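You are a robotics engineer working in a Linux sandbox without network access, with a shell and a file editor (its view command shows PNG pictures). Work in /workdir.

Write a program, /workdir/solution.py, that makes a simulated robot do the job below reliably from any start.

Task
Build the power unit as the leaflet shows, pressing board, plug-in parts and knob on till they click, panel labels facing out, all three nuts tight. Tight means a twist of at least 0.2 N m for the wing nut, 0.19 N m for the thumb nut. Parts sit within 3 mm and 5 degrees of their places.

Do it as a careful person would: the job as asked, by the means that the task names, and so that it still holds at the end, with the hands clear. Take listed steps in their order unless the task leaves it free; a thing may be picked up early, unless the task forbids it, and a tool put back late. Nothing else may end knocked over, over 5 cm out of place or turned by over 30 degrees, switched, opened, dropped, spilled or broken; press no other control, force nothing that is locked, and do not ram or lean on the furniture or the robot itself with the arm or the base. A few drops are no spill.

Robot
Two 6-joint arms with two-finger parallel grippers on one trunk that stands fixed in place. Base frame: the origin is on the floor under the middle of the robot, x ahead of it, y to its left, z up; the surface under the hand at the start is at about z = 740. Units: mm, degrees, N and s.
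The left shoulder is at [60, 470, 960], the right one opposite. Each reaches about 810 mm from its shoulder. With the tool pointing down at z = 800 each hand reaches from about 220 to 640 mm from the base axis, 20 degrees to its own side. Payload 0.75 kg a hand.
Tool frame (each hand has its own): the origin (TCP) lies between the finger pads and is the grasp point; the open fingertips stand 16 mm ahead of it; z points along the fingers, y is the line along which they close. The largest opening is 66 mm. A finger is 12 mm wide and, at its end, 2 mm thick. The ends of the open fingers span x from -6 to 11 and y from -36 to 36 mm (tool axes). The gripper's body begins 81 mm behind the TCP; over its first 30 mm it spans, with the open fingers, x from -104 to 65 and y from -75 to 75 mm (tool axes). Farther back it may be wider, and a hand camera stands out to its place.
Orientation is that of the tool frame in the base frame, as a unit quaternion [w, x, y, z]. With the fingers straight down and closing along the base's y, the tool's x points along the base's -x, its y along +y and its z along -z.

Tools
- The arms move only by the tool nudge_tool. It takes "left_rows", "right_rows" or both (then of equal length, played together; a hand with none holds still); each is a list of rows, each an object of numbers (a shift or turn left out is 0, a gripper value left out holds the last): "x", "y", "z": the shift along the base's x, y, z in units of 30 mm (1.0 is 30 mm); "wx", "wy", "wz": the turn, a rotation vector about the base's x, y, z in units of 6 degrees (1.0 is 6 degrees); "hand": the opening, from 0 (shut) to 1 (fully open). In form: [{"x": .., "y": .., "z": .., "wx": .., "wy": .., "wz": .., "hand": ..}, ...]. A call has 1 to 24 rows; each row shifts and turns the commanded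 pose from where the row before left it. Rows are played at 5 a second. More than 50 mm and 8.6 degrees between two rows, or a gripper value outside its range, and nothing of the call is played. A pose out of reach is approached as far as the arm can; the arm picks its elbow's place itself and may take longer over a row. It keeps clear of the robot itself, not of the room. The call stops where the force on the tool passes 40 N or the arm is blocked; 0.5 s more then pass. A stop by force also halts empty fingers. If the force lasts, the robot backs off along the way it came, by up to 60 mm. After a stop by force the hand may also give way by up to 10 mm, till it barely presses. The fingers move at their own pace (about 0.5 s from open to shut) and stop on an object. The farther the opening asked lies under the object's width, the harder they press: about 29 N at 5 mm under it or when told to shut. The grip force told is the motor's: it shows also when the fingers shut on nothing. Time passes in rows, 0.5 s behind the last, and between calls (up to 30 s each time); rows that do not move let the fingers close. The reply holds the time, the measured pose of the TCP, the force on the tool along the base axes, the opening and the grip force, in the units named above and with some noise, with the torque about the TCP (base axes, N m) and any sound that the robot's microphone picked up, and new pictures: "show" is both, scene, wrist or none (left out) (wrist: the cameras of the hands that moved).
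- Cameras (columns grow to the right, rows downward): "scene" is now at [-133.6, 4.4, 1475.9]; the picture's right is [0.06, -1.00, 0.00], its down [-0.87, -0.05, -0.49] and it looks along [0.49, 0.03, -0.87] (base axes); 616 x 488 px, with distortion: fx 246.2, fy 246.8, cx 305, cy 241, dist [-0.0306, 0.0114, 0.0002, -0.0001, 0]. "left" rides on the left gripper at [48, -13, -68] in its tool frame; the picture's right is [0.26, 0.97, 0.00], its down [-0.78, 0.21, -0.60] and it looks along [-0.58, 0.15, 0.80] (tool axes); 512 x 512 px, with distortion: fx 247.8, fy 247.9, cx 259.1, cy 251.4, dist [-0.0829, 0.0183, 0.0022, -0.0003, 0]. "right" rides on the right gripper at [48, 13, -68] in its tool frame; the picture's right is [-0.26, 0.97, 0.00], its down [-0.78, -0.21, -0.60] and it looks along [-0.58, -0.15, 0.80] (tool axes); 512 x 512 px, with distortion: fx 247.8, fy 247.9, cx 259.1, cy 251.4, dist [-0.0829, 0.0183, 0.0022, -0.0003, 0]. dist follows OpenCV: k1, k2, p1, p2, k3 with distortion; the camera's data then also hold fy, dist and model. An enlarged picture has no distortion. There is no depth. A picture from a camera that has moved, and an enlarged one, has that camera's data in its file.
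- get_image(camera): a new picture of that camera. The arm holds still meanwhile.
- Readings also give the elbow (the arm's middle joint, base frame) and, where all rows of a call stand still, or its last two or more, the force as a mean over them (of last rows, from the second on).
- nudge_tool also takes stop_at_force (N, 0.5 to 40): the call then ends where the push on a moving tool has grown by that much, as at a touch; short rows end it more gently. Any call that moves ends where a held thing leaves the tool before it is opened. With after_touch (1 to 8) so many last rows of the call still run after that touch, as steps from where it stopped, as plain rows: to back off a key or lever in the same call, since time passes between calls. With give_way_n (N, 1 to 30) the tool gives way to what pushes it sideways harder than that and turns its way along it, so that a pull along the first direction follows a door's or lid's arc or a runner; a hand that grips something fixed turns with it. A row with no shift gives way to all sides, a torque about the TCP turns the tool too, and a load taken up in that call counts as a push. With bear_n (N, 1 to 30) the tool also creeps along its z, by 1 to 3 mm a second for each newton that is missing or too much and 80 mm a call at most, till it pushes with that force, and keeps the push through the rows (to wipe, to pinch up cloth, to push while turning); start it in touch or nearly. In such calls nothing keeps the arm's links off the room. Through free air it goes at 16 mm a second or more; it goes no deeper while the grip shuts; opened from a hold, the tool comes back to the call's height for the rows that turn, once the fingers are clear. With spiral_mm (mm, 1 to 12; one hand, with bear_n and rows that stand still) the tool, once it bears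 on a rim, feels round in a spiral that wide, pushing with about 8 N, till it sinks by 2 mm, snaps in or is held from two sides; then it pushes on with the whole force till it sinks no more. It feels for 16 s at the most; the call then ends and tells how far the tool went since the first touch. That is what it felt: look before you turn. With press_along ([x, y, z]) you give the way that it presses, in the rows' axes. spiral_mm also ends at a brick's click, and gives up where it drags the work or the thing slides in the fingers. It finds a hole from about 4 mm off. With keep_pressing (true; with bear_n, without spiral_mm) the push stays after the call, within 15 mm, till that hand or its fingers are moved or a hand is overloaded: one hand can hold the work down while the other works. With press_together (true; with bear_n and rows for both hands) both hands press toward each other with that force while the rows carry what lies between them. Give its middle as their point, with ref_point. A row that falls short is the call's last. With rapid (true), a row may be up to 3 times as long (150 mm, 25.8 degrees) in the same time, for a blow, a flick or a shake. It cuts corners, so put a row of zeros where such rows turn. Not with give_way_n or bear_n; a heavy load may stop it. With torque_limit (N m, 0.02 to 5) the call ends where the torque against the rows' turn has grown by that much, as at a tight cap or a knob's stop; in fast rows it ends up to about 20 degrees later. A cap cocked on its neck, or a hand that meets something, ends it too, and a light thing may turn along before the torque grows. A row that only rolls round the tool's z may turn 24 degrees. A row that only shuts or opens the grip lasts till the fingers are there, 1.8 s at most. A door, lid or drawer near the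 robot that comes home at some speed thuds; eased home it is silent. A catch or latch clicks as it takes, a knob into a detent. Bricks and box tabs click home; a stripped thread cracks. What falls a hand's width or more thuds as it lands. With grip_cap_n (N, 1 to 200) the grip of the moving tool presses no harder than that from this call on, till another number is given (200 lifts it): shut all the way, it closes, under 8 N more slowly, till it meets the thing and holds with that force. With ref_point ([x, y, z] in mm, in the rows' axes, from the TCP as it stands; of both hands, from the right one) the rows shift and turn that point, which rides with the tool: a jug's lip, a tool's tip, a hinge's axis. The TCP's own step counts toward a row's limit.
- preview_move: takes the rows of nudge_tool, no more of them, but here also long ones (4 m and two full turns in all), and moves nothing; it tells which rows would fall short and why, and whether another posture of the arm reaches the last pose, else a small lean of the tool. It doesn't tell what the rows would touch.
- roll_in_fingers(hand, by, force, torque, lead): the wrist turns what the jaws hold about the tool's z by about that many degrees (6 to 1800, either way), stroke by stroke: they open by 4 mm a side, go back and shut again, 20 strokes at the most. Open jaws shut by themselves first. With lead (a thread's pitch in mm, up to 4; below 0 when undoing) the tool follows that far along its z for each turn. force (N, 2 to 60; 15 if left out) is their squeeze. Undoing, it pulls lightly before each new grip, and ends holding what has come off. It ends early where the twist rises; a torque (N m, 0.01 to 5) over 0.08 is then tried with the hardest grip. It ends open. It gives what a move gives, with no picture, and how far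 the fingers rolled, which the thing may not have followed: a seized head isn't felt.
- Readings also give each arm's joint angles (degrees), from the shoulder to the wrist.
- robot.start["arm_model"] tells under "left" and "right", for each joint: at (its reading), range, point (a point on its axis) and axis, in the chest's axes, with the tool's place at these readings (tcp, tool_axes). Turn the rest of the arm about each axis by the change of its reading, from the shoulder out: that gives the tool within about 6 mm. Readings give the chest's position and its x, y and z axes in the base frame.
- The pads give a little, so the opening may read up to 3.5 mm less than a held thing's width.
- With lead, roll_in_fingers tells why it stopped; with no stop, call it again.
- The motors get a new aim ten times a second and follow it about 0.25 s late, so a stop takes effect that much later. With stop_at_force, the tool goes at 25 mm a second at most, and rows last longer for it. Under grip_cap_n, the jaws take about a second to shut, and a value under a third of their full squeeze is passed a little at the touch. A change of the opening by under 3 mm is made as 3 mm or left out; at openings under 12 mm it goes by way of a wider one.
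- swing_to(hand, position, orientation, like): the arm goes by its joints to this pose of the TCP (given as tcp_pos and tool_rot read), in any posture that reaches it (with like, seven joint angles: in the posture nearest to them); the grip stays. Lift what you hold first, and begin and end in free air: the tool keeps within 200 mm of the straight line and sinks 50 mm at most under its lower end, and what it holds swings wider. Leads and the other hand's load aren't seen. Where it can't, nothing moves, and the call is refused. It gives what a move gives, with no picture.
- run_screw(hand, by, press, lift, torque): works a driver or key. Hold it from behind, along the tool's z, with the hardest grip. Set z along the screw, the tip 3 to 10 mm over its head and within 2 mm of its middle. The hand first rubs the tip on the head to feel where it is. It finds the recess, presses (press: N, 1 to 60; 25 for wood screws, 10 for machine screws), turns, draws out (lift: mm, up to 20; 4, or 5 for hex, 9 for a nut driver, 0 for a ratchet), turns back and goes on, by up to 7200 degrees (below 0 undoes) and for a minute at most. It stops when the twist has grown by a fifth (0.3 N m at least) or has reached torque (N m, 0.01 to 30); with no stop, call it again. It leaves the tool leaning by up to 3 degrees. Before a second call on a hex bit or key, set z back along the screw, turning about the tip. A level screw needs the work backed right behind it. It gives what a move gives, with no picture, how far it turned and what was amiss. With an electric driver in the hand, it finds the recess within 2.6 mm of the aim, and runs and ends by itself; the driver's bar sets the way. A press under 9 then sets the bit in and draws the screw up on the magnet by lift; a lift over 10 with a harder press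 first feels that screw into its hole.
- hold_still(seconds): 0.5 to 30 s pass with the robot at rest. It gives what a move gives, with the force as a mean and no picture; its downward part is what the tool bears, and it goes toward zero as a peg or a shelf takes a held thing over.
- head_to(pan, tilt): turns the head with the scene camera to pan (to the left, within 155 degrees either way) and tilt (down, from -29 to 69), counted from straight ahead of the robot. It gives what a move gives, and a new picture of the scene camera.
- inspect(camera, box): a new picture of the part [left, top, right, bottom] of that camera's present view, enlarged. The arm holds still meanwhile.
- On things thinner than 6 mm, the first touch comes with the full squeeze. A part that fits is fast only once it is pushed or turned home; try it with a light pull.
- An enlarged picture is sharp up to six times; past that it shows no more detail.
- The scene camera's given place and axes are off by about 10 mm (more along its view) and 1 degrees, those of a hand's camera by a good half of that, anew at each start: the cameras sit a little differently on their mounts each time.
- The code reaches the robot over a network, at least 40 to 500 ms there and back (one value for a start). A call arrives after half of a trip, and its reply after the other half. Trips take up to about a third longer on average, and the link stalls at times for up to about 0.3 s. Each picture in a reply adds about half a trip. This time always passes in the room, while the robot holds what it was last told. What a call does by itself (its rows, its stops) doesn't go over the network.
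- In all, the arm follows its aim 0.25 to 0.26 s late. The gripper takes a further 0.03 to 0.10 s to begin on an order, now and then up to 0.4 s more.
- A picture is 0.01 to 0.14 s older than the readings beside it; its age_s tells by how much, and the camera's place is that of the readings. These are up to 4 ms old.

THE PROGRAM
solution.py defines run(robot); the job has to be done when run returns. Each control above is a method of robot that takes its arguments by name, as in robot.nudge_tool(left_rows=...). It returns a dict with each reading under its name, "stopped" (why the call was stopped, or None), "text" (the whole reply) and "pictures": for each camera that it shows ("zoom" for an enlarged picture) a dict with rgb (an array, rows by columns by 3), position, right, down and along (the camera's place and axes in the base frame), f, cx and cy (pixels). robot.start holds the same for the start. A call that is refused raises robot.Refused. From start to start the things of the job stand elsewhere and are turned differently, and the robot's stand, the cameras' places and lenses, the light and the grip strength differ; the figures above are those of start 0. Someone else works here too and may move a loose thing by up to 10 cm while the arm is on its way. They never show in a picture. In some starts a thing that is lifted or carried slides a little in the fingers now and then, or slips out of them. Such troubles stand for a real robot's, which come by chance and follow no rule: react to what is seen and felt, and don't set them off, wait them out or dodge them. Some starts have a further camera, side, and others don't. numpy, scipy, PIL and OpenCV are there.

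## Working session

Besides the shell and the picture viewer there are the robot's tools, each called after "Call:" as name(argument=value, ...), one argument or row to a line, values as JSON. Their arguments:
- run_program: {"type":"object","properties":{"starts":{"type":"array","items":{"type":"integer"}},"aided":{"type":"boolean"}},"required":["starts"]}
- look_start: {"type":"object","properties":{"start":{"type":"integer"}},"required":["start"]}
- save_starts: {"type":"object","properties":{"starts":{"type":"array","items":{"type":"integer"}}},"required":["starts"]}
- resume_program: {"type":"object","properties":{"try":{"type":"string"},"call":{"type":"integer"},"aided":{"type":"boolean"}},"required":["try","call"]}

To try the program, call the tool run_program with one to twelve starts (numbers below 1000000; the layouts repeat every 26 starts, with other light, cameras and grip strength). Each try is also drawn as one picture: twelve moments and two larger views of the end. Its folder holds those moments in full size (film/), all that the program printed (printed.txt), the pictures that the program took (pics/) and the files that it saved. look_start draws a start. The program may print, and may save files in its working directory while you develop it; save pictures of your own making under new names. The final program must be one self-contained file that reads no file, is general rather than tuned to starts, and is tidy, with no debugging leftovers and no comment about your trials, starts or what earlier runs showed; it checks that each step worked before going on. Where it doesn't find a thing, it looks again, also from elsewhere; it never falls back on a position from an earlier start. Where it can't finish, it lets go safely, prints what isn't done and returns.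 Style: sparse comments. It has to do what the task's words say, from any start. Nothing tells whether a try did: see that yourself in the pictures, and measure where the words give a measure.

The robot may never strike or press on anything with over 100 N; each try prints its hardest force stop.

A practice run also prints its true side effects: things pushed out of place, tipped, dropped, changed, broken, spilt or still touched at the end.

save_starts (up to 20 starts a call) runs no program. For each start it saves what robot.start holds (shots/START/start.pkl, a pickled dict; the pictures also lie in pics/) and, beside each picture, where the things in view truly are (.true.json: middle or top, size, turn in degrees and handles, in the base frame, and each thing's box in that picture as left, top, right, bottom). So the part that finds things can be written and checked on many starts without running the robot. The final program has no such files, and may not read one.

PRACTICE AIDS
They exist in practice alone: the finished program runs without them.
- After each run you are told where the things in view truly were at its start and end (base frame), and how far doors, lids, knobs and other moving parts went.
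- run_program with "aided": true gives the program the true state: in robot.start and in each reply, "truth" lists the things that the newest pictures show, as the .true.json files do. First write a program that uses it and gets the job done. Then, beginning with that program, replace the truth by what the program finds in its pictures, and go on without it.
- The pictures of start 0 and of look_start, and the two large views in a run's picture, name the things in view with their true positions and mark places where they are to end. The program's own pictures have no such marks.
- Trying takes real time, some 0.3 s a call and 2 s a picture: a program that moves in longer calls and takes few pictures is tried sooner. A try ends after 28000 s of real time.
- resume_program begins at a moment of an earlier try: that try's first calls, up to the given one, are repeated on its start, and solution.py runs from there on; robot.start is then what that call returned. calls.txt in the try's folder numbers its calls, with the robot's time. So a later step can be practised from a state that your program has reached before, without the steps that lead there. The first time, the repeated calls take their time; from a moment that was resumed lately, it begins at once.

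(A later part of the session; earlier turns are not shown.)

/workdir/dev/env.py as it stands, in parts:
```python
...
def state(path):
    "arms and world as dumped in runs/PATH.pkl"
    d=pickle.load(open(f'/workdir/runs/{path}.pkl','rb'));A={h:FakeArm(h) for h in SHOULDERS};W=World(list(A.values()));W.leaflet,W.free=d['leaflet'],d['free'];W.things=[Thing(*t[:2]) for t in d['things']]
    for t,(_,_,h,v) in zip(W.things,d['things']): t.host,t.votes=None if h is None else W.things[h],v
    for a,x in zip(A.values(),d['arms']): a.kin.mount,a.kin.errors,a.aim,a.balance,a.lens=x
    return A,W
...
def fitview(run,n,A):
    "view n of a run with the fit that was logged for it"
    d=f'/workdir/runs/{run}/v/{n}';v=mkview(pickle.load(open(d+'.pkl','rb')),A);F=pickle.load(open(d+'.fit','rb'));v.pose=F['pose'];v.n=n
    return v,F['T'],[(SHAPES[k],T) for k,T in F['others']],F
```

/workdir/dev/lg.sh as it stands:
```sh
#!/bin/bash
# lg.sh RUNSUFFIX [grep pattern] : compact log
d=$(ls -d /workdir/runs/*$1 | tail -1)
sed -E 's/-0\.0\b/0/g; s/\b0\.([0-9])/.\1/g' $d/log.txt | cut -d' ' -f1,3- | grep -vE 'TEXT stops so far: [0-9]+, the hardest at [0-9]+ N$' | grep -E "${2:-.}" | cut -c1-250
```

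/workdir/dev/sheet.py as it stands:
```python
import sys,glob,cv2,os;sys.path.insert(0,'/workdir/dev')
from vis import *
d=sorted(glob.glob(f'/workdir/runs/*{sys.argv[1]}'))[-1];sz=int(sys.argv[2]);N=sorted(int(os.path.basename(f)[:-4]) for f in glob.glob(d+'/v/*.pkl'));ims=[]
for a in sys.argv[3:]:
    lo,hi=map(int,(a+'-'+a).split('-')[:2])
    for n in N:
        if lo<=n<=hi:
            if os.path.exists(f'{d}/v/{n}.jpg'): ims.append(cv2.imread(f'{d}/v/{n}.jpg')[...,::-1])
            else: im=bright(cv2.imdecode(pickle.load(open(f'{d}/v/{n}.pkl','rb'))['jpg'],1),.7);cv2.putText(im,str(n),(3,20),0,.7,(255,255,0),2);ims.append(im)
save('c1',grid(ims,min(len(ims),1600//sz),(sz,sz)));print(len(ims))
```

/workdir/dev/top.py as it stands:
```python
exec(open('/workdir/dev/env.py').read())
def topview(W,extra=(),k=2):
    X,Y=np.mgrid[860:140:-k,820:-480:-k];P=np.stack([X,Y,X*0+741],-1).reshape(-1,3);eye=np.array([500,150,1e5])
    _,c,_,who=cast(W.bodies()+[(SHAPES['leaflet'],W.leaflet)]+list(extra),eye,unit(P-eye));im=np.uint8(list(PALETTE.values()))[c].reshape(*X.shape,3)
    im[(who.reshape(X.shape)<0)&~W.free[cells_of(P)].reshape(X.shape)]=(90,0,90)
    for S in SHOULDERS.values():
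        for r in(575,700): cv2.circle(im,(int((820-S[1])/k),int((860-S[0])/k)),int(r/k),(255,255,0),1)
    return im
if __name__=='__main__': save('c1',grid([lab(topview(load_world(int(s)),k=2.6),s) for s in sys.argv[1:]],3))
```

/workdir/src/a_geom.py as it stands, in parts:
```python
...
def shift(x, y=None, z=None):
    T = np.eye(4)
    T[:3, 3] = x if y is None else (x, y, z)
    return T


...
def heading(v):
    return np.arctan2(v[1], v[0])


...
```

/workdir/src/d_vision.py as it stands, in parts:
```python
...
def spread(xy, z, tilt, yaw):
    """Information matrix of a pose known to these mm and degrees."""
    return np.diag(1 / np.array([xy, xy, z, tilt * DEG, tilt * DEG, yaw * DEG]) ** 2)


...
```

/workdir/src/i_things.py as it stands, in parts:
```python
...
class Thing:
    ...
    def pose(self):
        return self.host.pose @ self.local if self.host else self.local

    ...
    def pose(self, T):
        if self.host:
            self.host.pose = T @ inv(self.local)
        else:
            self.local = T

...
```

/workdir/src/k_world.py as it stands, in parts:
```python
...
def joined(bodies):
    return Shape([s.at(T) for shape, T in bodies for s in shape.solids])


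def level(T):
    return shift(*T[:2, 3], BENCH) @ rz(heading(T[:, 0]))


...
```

View /workdir/runs/037_start19/film.png

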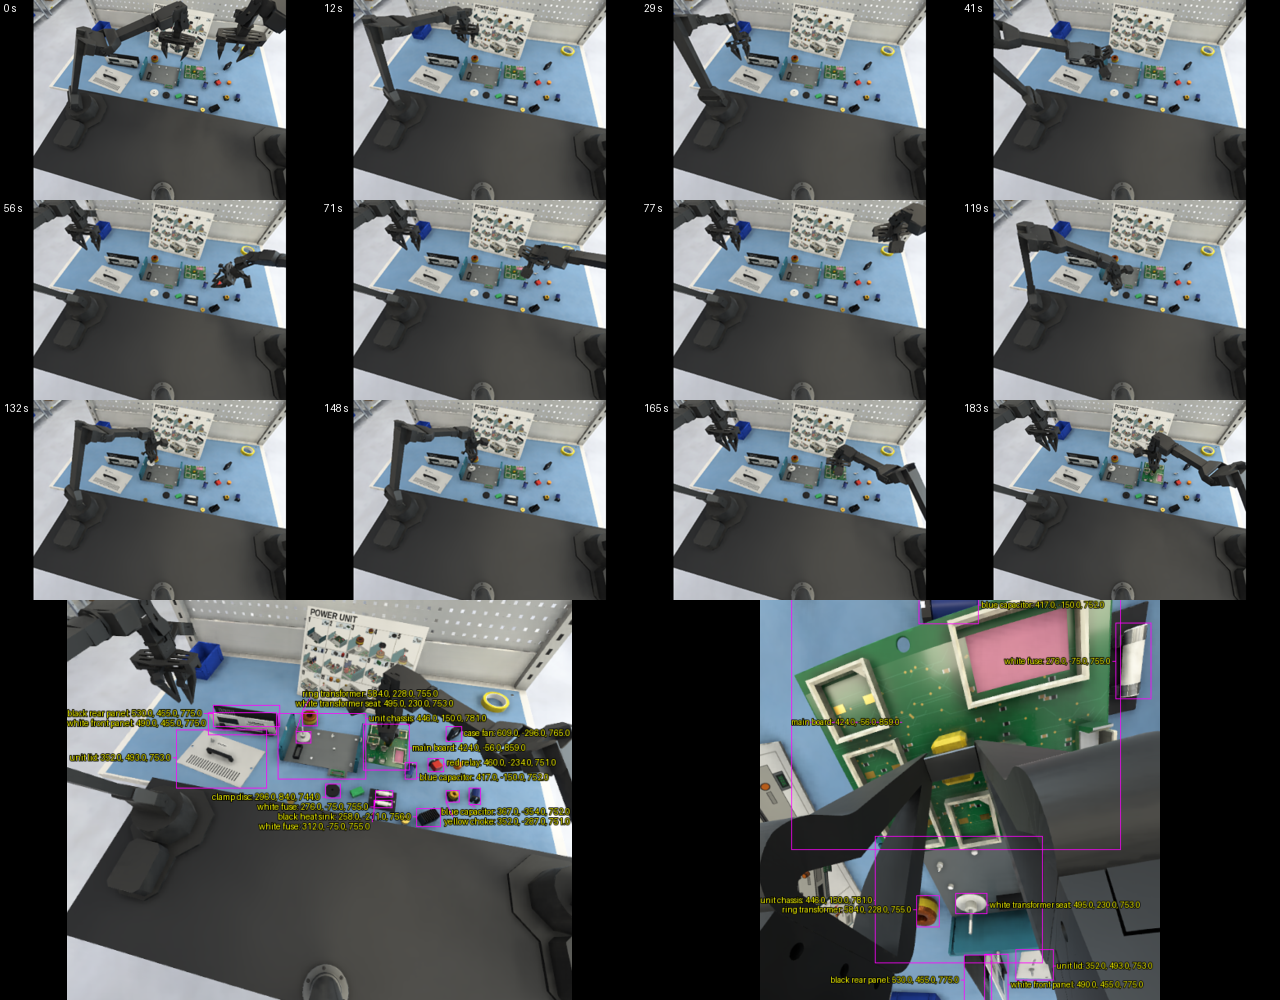

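```bash
cd /workdir && dev/lg.sh 037_start13 | awk '$1>=614 && $1<=662' | cut -c1-90; dev/lg.sh 037_start21 | awk '$1>=644 && $1<=690' | grep -E "sight|held|votes|grip"| cut -c1-90; grep -n '"choke"' -A4 src/c_parts.py
```

```text
614 #### STATE 5 choke
617 sight choke .62 .56 531 [-.6 -.4 -.9 -.1 .4 -46.2]
617 evidence [25.1 2.2] [9.0 -5.9]
617 votes [37.8 .0]
617 == pick choke 1.13 right 25 .90
619 sight choke .76 .57 540 [.2 0 -.1 .1 .0 -.1]
623 at [-.8 -.1 -.6 .6 .0 -.1]
624 grip 25.20 31.10
626 held .62 484 [-.3 .2 .0 -.1 .3 0] 25.20
626 put 1.10 False [348.0 -4.0 740.0]
628 anchor [-.8 -.1 .8 .2 -2.0 -.1]
628 held .42 486 [-.8 -.1 .8 .2 -2.0 -.1] 25.00
635 down True [1.5 2.2 -1.0 .7 -.3 -.1]
638 == pick choke .01 left 25 .81
641 sight choke .67 .55 524 [2.4 3.0 -.2 .1 .1 6.0]
646 at [-.8 .4 -2.9 -.1 0 -.2]
647 grip 25.20 30.70
649 held .62 469 [-.1 .1 -.2 .0 .3 -.1] 25.20
649 put .01 True [479.6 159.4 753.8]
651 held .58 471 [0 .0 .0 .0 .0 .0] 25.20
652 unit .77 304 [-.9 .7 -.2 .1 -.1 .8]
655 held .50 471 [.0 0 0 .1 .1 .1] 25.20
656 unit .78 289 [.0 .1 -.1 .0 .0 .0]
657 at [.3 .7 -.3 .3 -.1 .1]
661 at [.5 .7 .8 -.2 .1 .6]
647 sight choke .68 .54 548 [-.5 .3 -.9 -.1 -.4 -100.5]
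647 votes [21.4 .0]
649 sight choke .68 .54 540 [0 .3 -.1 -.2 -.1 -.1]
654 grip 25.00 32.90
656 held .38 451 [-.1 .2 .4 .1 -.1 0] 24.80
658 held .39 452 [.0 0 .0 0 .1 0] 24.80
670 sight choke .73 .54 514 [-2.0 -2.9 -.7 .2 .0 6.9]
675 grip 25.00 32.40
677 held .58 470 [0 -.2 -.1 0 .4 .1] 25.00
679 held .40 463 [-.9 .1 1.3 .1 -.8 0] 24.70
683 held .42 465 [0 .0 .1 0 0 .0] 24.70
121:    "choke": [*plug(32, 28, 5, "black"), rod(12.6, 7, 20.5, "yellow"), spot(circle(5.7), 20.5, "copper")],
122-    "capacitor": capacitor_solids(),
123-    "heat sink": [prism(rect(50, 30), 0, 6, "black", "bs"),
124-                  *[prism(rect(1.6, 30, 6.05 * k), 6, 31.8, "black", "ts" if abs(k) == 4 else "") for k in range(-4, 5)]],
125-    "relay": relay_solids(),
```

```bash
cd /workdir && python3 dev/sheet.py 037_start13 400 617 619 626 628 641 649 655 670; cat src/c_parts.py | sed -n 1,164p
```

```text
8


# ---------------------------------------------------------------- the parts
# Each stands on z = 0 as it sits in the unit: x along the unit, -y its front, keyed corner at +x +y.

def rod(r, z0, z1, colour, use="bts", x=0.0, y=0.0, r_top=None):
    outline = circle(r)
    return prism(outline + (x, y), z0, z1, colour, use, outline * (r_top or r) / r + (x, y))


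def spot(outline, z, colour):
    return prism(outline, z, z + 0.05, colour, "t")


def socket(x, y, w, d, z0, z1, colour, cut=0.0):
    a, b = w / 2 + 0.45, d / 2 + 0.45
    section = [(0, z0), (2.55, z0), (2.55, z1), (1.2, z1), (0, z1 - 1.2)]
    mitres = [[(s * (a + out), t * (b + out), z) for out, z in section]
              for s, t in ((1, 1), (-1, 1), (-1, -1), (1, -1))]
    walls = [Solid(mitres[i - 1], mitres[i], colour, "s") for i in range(4)]
    if cut:
        walls.append(prism([(a, b), (a - cut, b), (a, b - cut)], z0, z1 - 1.2, colour))
    return [s.at(shift(x, y, 0)) for s in walls]


def plug(w, d, cut, colour):
    tabs = [block(s * (w / 2 + 0.05), s * (w / 2 - 8), -2, 2, -0.05, 3, "metal") for s in (-1, 1)]
    return [prism(keyed(w, d, cut), 0, 7, colour), *tabs]


def chassis_solids():
    side = [block(120, 132, -73.5, 73.5, 0, 67.9, "teal"), block(125, 132, -82, 82, 0, 67.9, "teal"),
            block(120, 125, 76.5, 82, 0, 67.9, "teal", "bs"), block(120, 125, -82, -76.5, 0, 67.9, "teal", "bs"),
            rod(3, 68, 81.5, "white", "bs", 126), rod(3, 81.5, 83, "white", "ts", 126, 0, 2)]
    posts = [(-28, 56), (-28, -56), (108, 56), (40, 0), (24, 57), (108, -57)]
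    return [block(-124, 124, -81.8, 81.8, 0, 6, "grey"), block(38.3, 101.6, -109.8, -81, 0, 6, "grey"),
            *side, *[s.at(rz(np.pi)) for s in side],
            rod(3, 6, 44, "metal", "", -80, 34), rod(3, 44, 57.5, "metal", "s", -80, 34),
            rod(3, 57.5, 59, "metal", "ts", -80, 34, 2),
            *[rod(4.5, 6, 10.85, "white", "bts", x, y) for x, y in posts],
            *[rod(2.6, 11, 20, "white", "", x, y, 1.5) for x, y in posts[4:]],
            *socket(-80, -40, 15, 50, 6, 22, "black"), *socket(70, -98, 40, 14, 6, 12, "green", 4)]


def board_solids():
    solids = [prism(rect(150, 124), 0, 2, "pcb"), spot(rect(44, 24, 34, 40), 2.2, "pink"),
              prism(rect(22, 12, -4.7, 2), 2, 24, "black"), prism(blunted(14, 22, 2) + (-4.7, 2), 4, 19.3, "yellow"),
              *socket(-50, 40, 26, 26, 2, 8, "cream", 5), *socket(-50, 2, 26, 26, 2, 8, "cream", 5),
              *socket(-48, -38, 32, 28, 2, 8, "cream", 5), *socket(-6, -42, 22, 30, 2, 8, "cream", 5),
              *socket(34, 40, 50, 30, 2, 8, "cream")]
    for y in (-8, -40):
        for s in (-1, 1):
            solids += [prism(rect(9, 14, 43 + s * 19.5, y), 2, 7, "metal", "t"),
                       prism(rect(2.4, 12, 43 + s * 27.2, y), 2, 14.6, "cream"),
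                       *[prism(rect(9, 1.6, 43 + s * 19.5, y + t * 7.6), 2, 21, "metal", "",
                               rect(9, 1.6, 43 + s * 19.5, y + t * 9.4)) for t in (-1, 1)]]
    return solids


def lid_solids():
    return [prism(rect(268, 164), 0, 2, "white"),
            *[spot(rect(3.3, 36, x, 50), 2.1, "ink") for x in range(-100, 101, 10)],
            *[spot(circle(3.7, x), 2, "metal") for x in (-126, 126)],
            prism(blunted(104, 13, 2), 20, 24, "black"), prism(rect(100, 9), 24, 26, "black", ""),
            *[prism(rect(11, 11, x), 2, 20, "black", "") for x in (-45, 45)],
            rod(7.3, 2, 3.5, "grey", "", 70, -48), rod(3, 3.5, 16.5, "metal", "", 70, -48)]


def capacitor_solids():
    return [*plug(26, 26, 5, "black"), rod(11.87, 7, 42, "navy", "bs"), rod(11.87, 42, 43, "navy", r_top=10.9),
            spot(circle(9.5), 43.2, "metal"), block(-3.1, 3.1, 10, 12.1, 7, 41.5, "white")]


def relay_solids():
    return [*plug(22, 30, 5, "black"), prism(rect(19.9, 27.8), 7, 31.3, "red", "bs"),
            prism(rect(19.9, 27.8), 31.3, 32.3, "red", top=rect(18, 26))]


def terminal_solids():
    places = (-15, -5, 5, 15)
    return [*plug(40, 14, 4, "green"), prism(rect(39.8, 13.7), 7.6, 23.2, "green", "bs"),
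            prism(rect(39.8, 13.7), 23.2, 24.2, "green", top=rect(38, 12)),
            *[spot(circle(2.7, x), 24.5, "white") for x in places],
            *[spot(rect(6, 6.5, x, 14.5), 6.9, "ink").at(rx(90 * DEG)) for x in places]]


def wing_nut_solids():
    wing = prism([(6.3, 1), (17, 5.1), (17, 14), (10.1, 14), (6.3, 9)], -1.9, 1.9, "metal")
    return [rod(7.1, 0, 9, "metal"), spot(circle(3.35), 9, "grey"),
            wing.at(rx(90 * DEG)), wing.at(rz(np.pi) @ rx(90 * DEG))]


def fuse_solids():
    cap = [rod(7.07, 15.5, 25.1, "metal", "bs"), rod(7.07, 25.1, 25.6, "metal", "ts", r_top=6.6)]
    along_z = [rod(7, -15.5, 15.5, "white", "s"), *cap, *[s.at(rx(np.pi)) for s in cap]]
    return [s.at(shift(0, 0, 7.1) @ ry(90 * DEG)) for s in along_z]


def panel_solids(colour, prints):
    plate = prism([(-121, 0), (121, 0), (124, 3), (124, 61.5), (-124, 61.5), (-124, 3)], -1, 1, colour)
    return [s.at(rx(90 * DEG)) for s in (plate, *prints)]


def stand_solids(length, width, x, y, gap, clip, height):
    return [prism(rect(length, width), 0, 4, "black"),
            *[prism(rect(clip, 3, i * x, j * y + k * gap), 4, height, "black", "")
              for i, j, k in product((-1, 1), repeat=3)]]


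LEAFLET_LEAN = 60 * DEG
SHAPES = {name: Shape(solids) for name, solids in {
    "chassis": chassis_solids(),
    "stud": [rod(3, 0, 13, "white")],
    "board": board_solids(),
    "lid": lid_solids(),
    "seat": [rod(27, 0, 3, "white"), rod(9.9, 3, 15, "white"), spot(circle(3.4), 15, "grey")],
    "transformer": [rod(23, 0, 3, "copper", "", r_top=26.3), rod(26.3, 3, 7.7, "copper", "s"), rod(27.3, 7.7, 21.2, "yellow"),
                    rod(26.15, 21.2, 28.5, "copper", "ts"), spot(circle(11.7), 28.5, "black")],
    "disc": [rod(23, 0, 9, "black"), spot(circle(3.4), 9, "ink")],
    "wing nut": wing_nut_solids(),
    "choke": [*plug(32, 28, 5, "black"), rod(12.6, 7, 20.5, "yellow"), spot(circle(5.7), 20.5, "copper")],
    "capacitor": capacitor_solids(),
    "heat sink": [prism(rect(50, 30), 0, 6, "black", "bs"),
                  *[prism(rect(1.6, 30, 6.05 * k), 6, 31.8, "black", "ts" if abs(k) == 4 else "") for k in range(-4, 5)]],
    "relay": relay_solids(),
    "fuse": fuse_solids(),
    "terminal block": terminal_solids(),
    "fan": [prism(rect(15, 50), 0, 50, "black"), spot(rect(8, 16, -25), 7.5, "white").at(ry(90 * DEG))],
    "front panel": panel_solids("white", [spot(rect(80, 25.5, -55, 34.7), 1.1, "black"),
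                                          spot(rect(228, 3.2, 0, 7), 1.1, "teal")]),
    "rear panel": panel_solids("black", [prism(rect(60, 30, 60, 30), -1.1, -1, "white", "b"),
                                         *[prism(rect(4, 40, x, 30), -1.1, 1.1, "grey", "bt") for x in range(-105, -48, 8)]]),
    "knob": [rod(12.1, 0, 17, "orange")],
    "thumb nut": [rod(7, 0, 2.5, "brass", ""), rod(12.6, 2.5, 13, "brass"), spot(circle(3.35), 13, "ink")],
    "rack": stand_solids(230, 66, 84, 20, 4.5, 20, 18),
    "fuse holder": stand_solids(84, 70, 19.5, 18, 9, 9, 17),
    "leaflet": [block(0, 350, -215, 215, -3, 0, "white").at(ry(-LEAFLET_LEAN))],
}.items()}


def finger_solids(side):
    """A finger in tool axes when shut: a triangular frame whose tip alone touches a held thing."""
    def slab(outline, use, thick=1.65, taper=0.377):
        x, z = np.array(outline, float).T
        return Solid(np.c_[x, side * (0.04 + 0.101 * (TIP - z)), z],
                     np.c_[x, side * (thick + taper * (TIP - z)), z], "finger", use)

    def rail(x, slope):
        return lambda z: (x + slope * (TIP - z), z)

    A, a, b, B = rail(-1.28, -0.364), rail(8.02, -0.35), rail(-0.55, 0.18), rail(8.68, 0.218)
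    return [slab([A(TIP), B(TIP), B(-0.2), A(-0.2)], "bts"),
            slab([A(-0.2), a(-0.2), a(-26), A(-26)], "bt"), slab([b(-0.2), B(-0.2), B(-26), b(-26)], "bt"),
            slab([A(-26), a(-26), a(-52), A(-52)], "b"), slab([b(-26), B(-26), B(-38), b(-40)], ""),
            slab([b(-40), B(-36), (29, -46), (30.5, -54), (21, -59), (20, -49)], "", 9, 0.28),
            slab([A(-52), (21, -55), (21, -75), (-24, -75)], "", 21, 0.1)]


TIP = 16.0
FINGERS = {side: Shape(finger_solids(side)) for side in (-1, 1)}


def finger_bodies(tool, width):
    return [(shape, tool @ shift(0, side * width / 2, 0)) for side, shape in FINGERS.items()]
```

View /workdir/pics/c1.png

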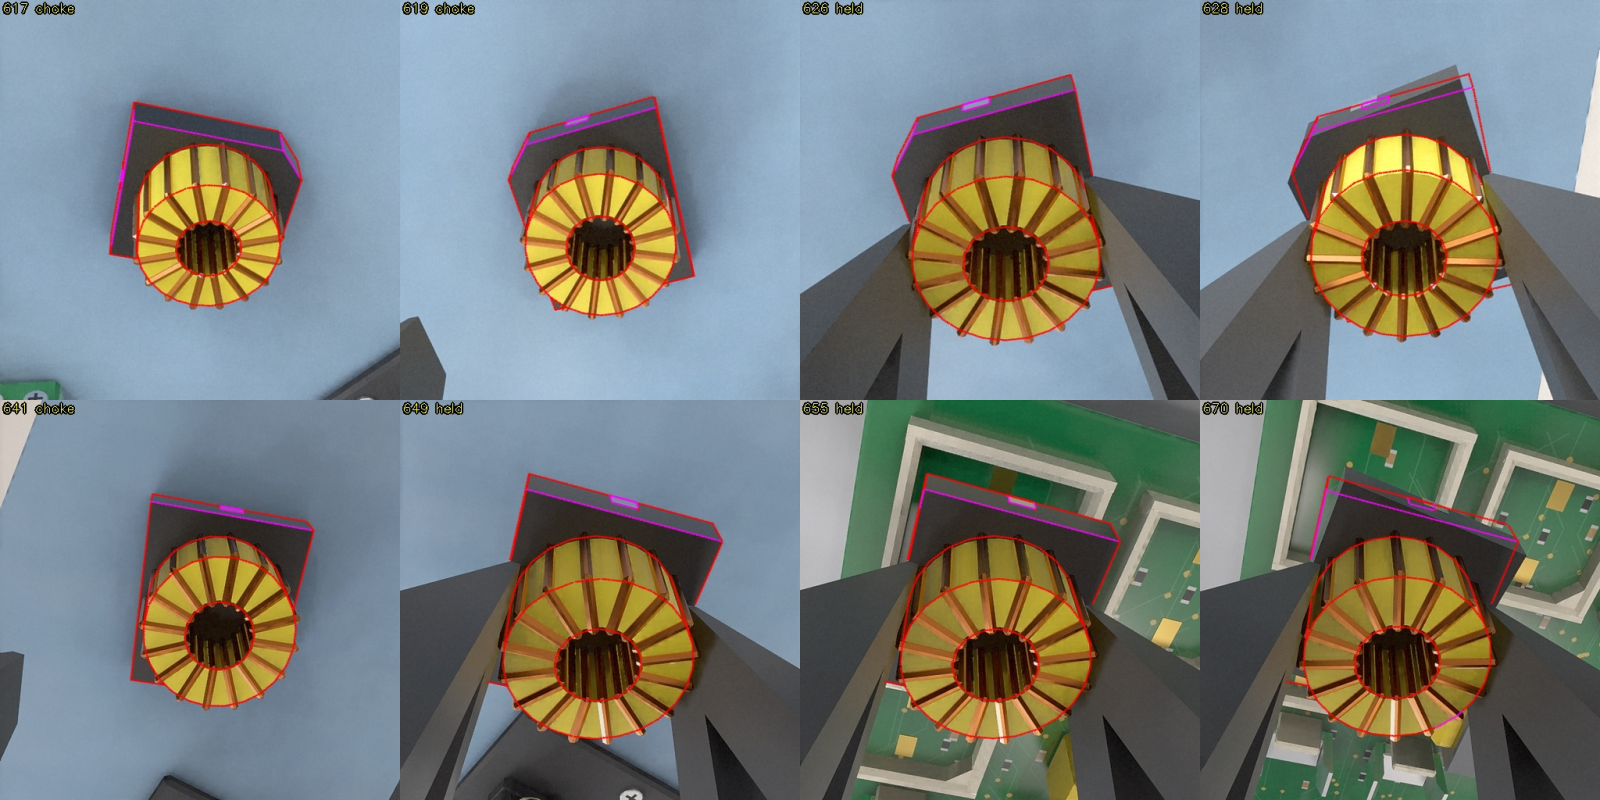

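```bash
cd /workdir && cat > dev/t1.py <<'E'
exec(open('/workdir/dev/env.py').read())
import os
for run in sorted(glob.glob('/workdir/runs/03[57]_start*')):
    sts=sorted(glob.glob(run+'/state*.pkl'))
    if not sts: continue
    r=os.path.basename(run);A,W=state(r+'/'+os.path.basename(sts[0])[:-4]);out=[]
    for n in sorted(int(os.path.basename(f)[:-4]) for f in glob.glob(run+'/v/*.fit')):
        F=pickle.load(open(f'{run}/v/{n}.fit','rb'))
        if F['name']!='choke' or len(out)>14: continue
        if F['text']!='held': out.append('|');continue
        v,T,others,F=fitview(r,n,A)
        f=max((fit(v,SHAPES['choke'],T@rz(a*DEG),spread(1,1,1,10),others) for a in (0,-8,8)),key=lambda f:f.score)
        y=(inv(f.pose)@F['tool'])[:3,1]
        out.append('%.1f(%.2f,%.1f)'%((heading(y)/DEG+45)%180-45,f.score,v.width))
    print(r,*out)
E
python3 dev/t1.py; dev/lg.sh 037_start14 | awk '$1>=870 && $1<=885' | cut -c1-100; python3 dev/sheet.py 037_start14 400 871-885
```

```text
035_start0
035_start12
035_start2
035_start3
035_start6
035_start7
037_start10 | | -0.6(0.59,25.3) -4.5(0.61,25.1) | -0.2(0.65,25.3) -0.2(0.60,25.3) -0.1(0.54,25.3) -0.0(0.55,25.3) |
037_start11 | | 90.4(0.63,25.1) 90.3(0.65,25.1) 90.3(0.52,25.1) 90.4(0.55,25.1) |
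037_start13 | | 89.9(0.63,25.2) 84.4(0.62,25.0) | 89.8(0.62,25.2) 89.8(0.59,25.2) 90.1(0.53,25.2) 97.2(0.55,25.0) 97.3(0.52,25.0) 98.0(0.57,24.8) 100.0(0.49,24.8) 100.8(0.52,24.6) 100.9(0.49,24.6) 101.1(0.53,24.6)
037_start14 | | -0.2(0.58,25.2) -0.3(0.58,25.2) -0.3(0.52,25.2) -0.5(0.52,25.2) -0.4(0.52,25.2) |
037_start15 | | -0.5(0.68,25.1) -0.5(0.71,25.1) | -0.1(0.67,25.1) -0.2(0.63,25.1) -0.5(0.51,25.1) -0.5(0.57,25.1) -0.5(0.57,25.1) |
037_start16 | | -0.5(0.62,25.1) -0.5(0.57,25.1) | 0.4(0.63,25.1) 0.5(0.57,25.1) 0.3(0.56,25.1) -0.2(0.55,25.1) |
037_start17
037_start19
037_start21 | | -6.4(0.60,24.8) -6.5(0.61,24.8) | 0.2(0.58,25.0) 8.3(0.49,24.7) 8.1(0.48,24.7) 9.0(0.48,24.7) 9.1(0.44,24.7) 10.0(0.49,24.7) 9.9(0.50,24.7) 12.0(0.54,24.7) 12.0(0.56,24.7) 13.6(0.41,24.5)
037_start8 | | 90.2(0.64,25.3) 83.9(0.70,25.1) | -0.0(0.65,25.3) 0.1(0.60,25.3) -0.0(0.53,25.3) -0.1(0.56,25.3) |
870 sight fuse .90 .88 453 [0 .0 -.3 .1 .5 0]
870 check [.2 .3 0 0 .0 .1] heard: snap
870 #### STATE 12 terminal block
872 sight terminal block .72 .82 464 [-17.8 16.0 .5 -.3 .2 -179.9]
872 evidence [148.2 1.0] [4.5 -40.3]
872 votes [192.0 .0]
872 == pick terminal block 3.88 left 40 40.34
874 sight terminal block .57 .93 453 [.2 -.4 .3 .1 0 -.1]
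878 at [.2 -.3 .1 .2 .1 .0]
879 grip 39.70 32.90
881 held .09 469 [.9 .0 .3 0 -.4 0] 39.70
881 !!! TROUBLE the terminal block has slipped
883 put 2.23 False [316.0 252.0 740.0]
885 held .10 469 [1.3 .0 .4 .0 -.4 0] 39.70
885 !!! TROUBLE the terminal block has slipped
4
```

View /workdir/pics/c1.png

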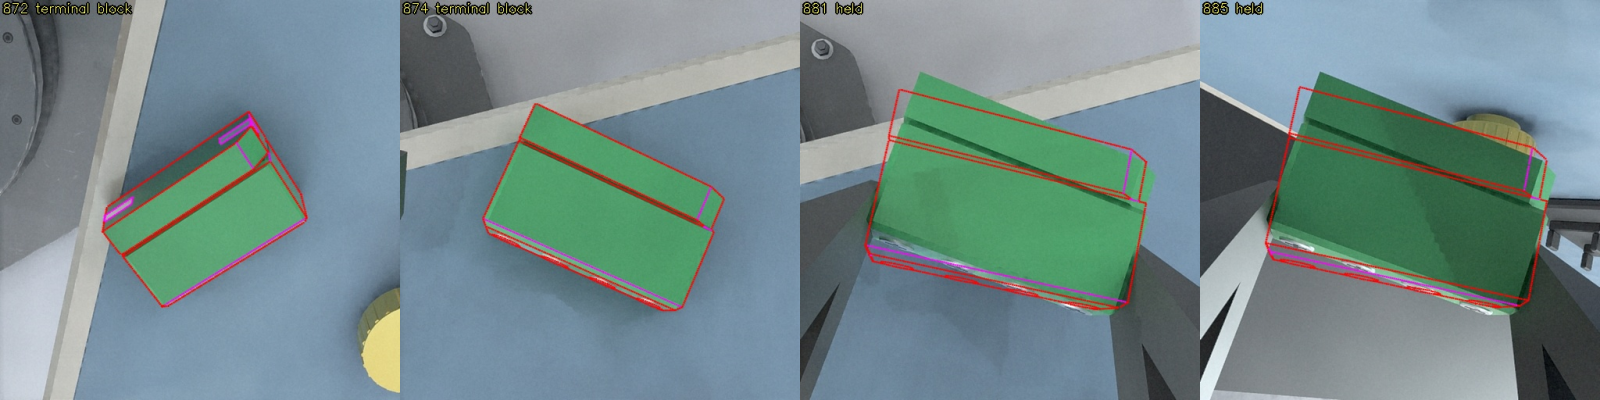

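```bash
cd /workdir && cat > dev/t1.py <<'E'
exec(open('/workdir/dev/env.py').read())
import os
for r in ('037_start8','037_start11','037_start14','037_start15'):
    run='/workdir/runs/'+r
    sts=sorted(int(os.path.basename(f)[5:-4]) for f in glob.glob(run+'/state*.pkl'))
    A,W=state(f'{r}/state{sts[6]}');R=[]
    for n in sorted(int(os.path.basename(f)[:-4]) for f in glob.glob(run+'/v/*.fit')):
        if not sts[5]<n<sts[12]: continue
        F=pickle.load(open(f'{run}/v/{n}.fit','rb'))
        if F['text']!='unit': continue
        v,T,others,F=fitview(r,n,A)
        row=[]
        for z in (10.5,11,11.5,12,12.5):
            sh=joined([(SHAPES['chassis'],np.eye(4)),(SHAPES['board'],shift(40,0,z))])
            f=fit(v,sh,level(T),spread(2,2,.4,.7),others,0,2.5,start=T);row+=[f.score,(f.pose@shift(40,0,z))[2,3]-(T@shift(40,0,11))[2,3]]
        R.append(row)
    R=np.mean(R,0);print(r,R[::2]*100,R[1::2])
E
python3 dev/t1.py; cat dev/ed.py; cat dev/pp.sh; cat dev/p2.py
```

```text
037_start8 [79.22 80.25 80.58 80.45 79.3 ] [-0.16  0.01  0.19  0.4   0.64]
037_start11 [70.49 71.5  72.33 72.25 70.82] [-0.22 -0.01  0.25  0.48  0.76]
037_start14 [75.43 76.51 76.69 76.56 75.58] [-0.18  0.01  0.22  0.46  0.72]
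037_start15 [75.55 76.8  77.57 77.46 76.71] [-0.23  0.01  0.27  0.57  0.87]
def sub(p,*pairs):
    p='/workdir/'+p;s=open(p).read()
    for a,b in zip(pairs[::2],pairs[1::2]):
        assert s.count(a)==1,(s.count(a),a)
        s=s.replace(a,b)
    open(p,'w').write(s)
def cut(p,a,b,new):
    "replace from marker a up to (not including) marker b; b=None: to the end"
    p='/workdir/'+p;s=open(p).read();assert s.count(a)==1,(s.count(a),a);i=s.index(a);j=s.index(b,i+1) if b else len(s)
    open(p,'w').write(s[:i]+new+s[j:])
#!/bin/bash
cd /workdir;A=();B=();i=0;for s in "$@";do if ((i++%2));then A+=($s);else B+=($s);fi;done
python3 dev/p2.py ${A[@]} >/tmp/a.txt 2>&1 & python3 dev/p2.py ${B[@]} >/tmp/b.txt 2>&1;wait;cat /tmp/b.txt /tmp/a.txt
# offline dry run of the job's planning, with motions stubbed
exec(open('/workdir/dev/top.py').read().split("if __name__")[0])
tl=lambda T:round(np.arccos(min(1,-T[2,2]))/DEG)
OUT=[]
class Dry:
    load=None
    def carry(s,th,r):
        for k in range(5):
            c,a,AP,G,w=r.pick(th.pose)
            if a is None: raise Trouble('XXX')
            c2,P,fin=r.put(a,G,w);OUT.append('~'*int(norm(offset(AP,G)[3:])/.19)+f'{a.side[0].upper()}{round(tl(th.pose@G)/10) or ""}>{round(tl(P@G)/10) or ""}');th.pose=P
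            if k==0: c0=c
            if fin or not len(r.goals): OUT.append('(%.1f)'%c0 if c0>3.5 else '');return P
    def drag(s,arm,T,move):
        ch=W.named('chassis');ch.pose=dragged(ch.pose,apply(inv(ch.pose)@T,PAD),unit(move),norm(move))[-1];OUT.append(f'[{arm.side[0]}{tl(T)} {move[0]:.0f},{move[1]:.0f}]')
ims=[]
for s in sys.argv[1:]:
    W=load_world(int(s));OUT.clear();t0=time.process_time();J=Job.__new__(Job);J.world,J.hands,J.sites=W,Dry(),list(STEPS);J.refind=lambda t:0;P0=W.named('chassis').pose
    pa=J.put_aside
    def aside(ts,f):
        for t in ts: OUT.append('{'+t.name[:4]);pa([t],f);OUT.append('}')
    J.put_aside=aside
    for site in STEPS:
        host=W.named(site.host);th=min([t for t in W.things if t.name==site.part and not t.host],key=lambda t:norm(t.middle-host.middle));OUT.append(' '+site.part[:3]+':')
        try:
            J.ready_unit(th);r=W.route(th,site)
            if W.overreach(W.named('chassis').pose,[site])[0]>0: OUT.append('FAR')
            if r.pick(th.pose).arm is None: J.put_aside(*W.blockers(th,site));r=W.route(th,site)
            J.hands.carry(th,r)
        except Trouble as e: OUT.append('!!!'+str(e)[-12:])
        th.host,th.local=host,site.pose;del J.sites[0]
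    d=offset(P0,W.named('chassis').pose);print(s,round(time.process_time()-t0),''.join(OUT),'moved %.0f %.0f'%(norm(d[:3]),d[5]/DEG));ims.append(lab(topview(W,k=2.6),s))
save('c1',grid(ims,3))
```

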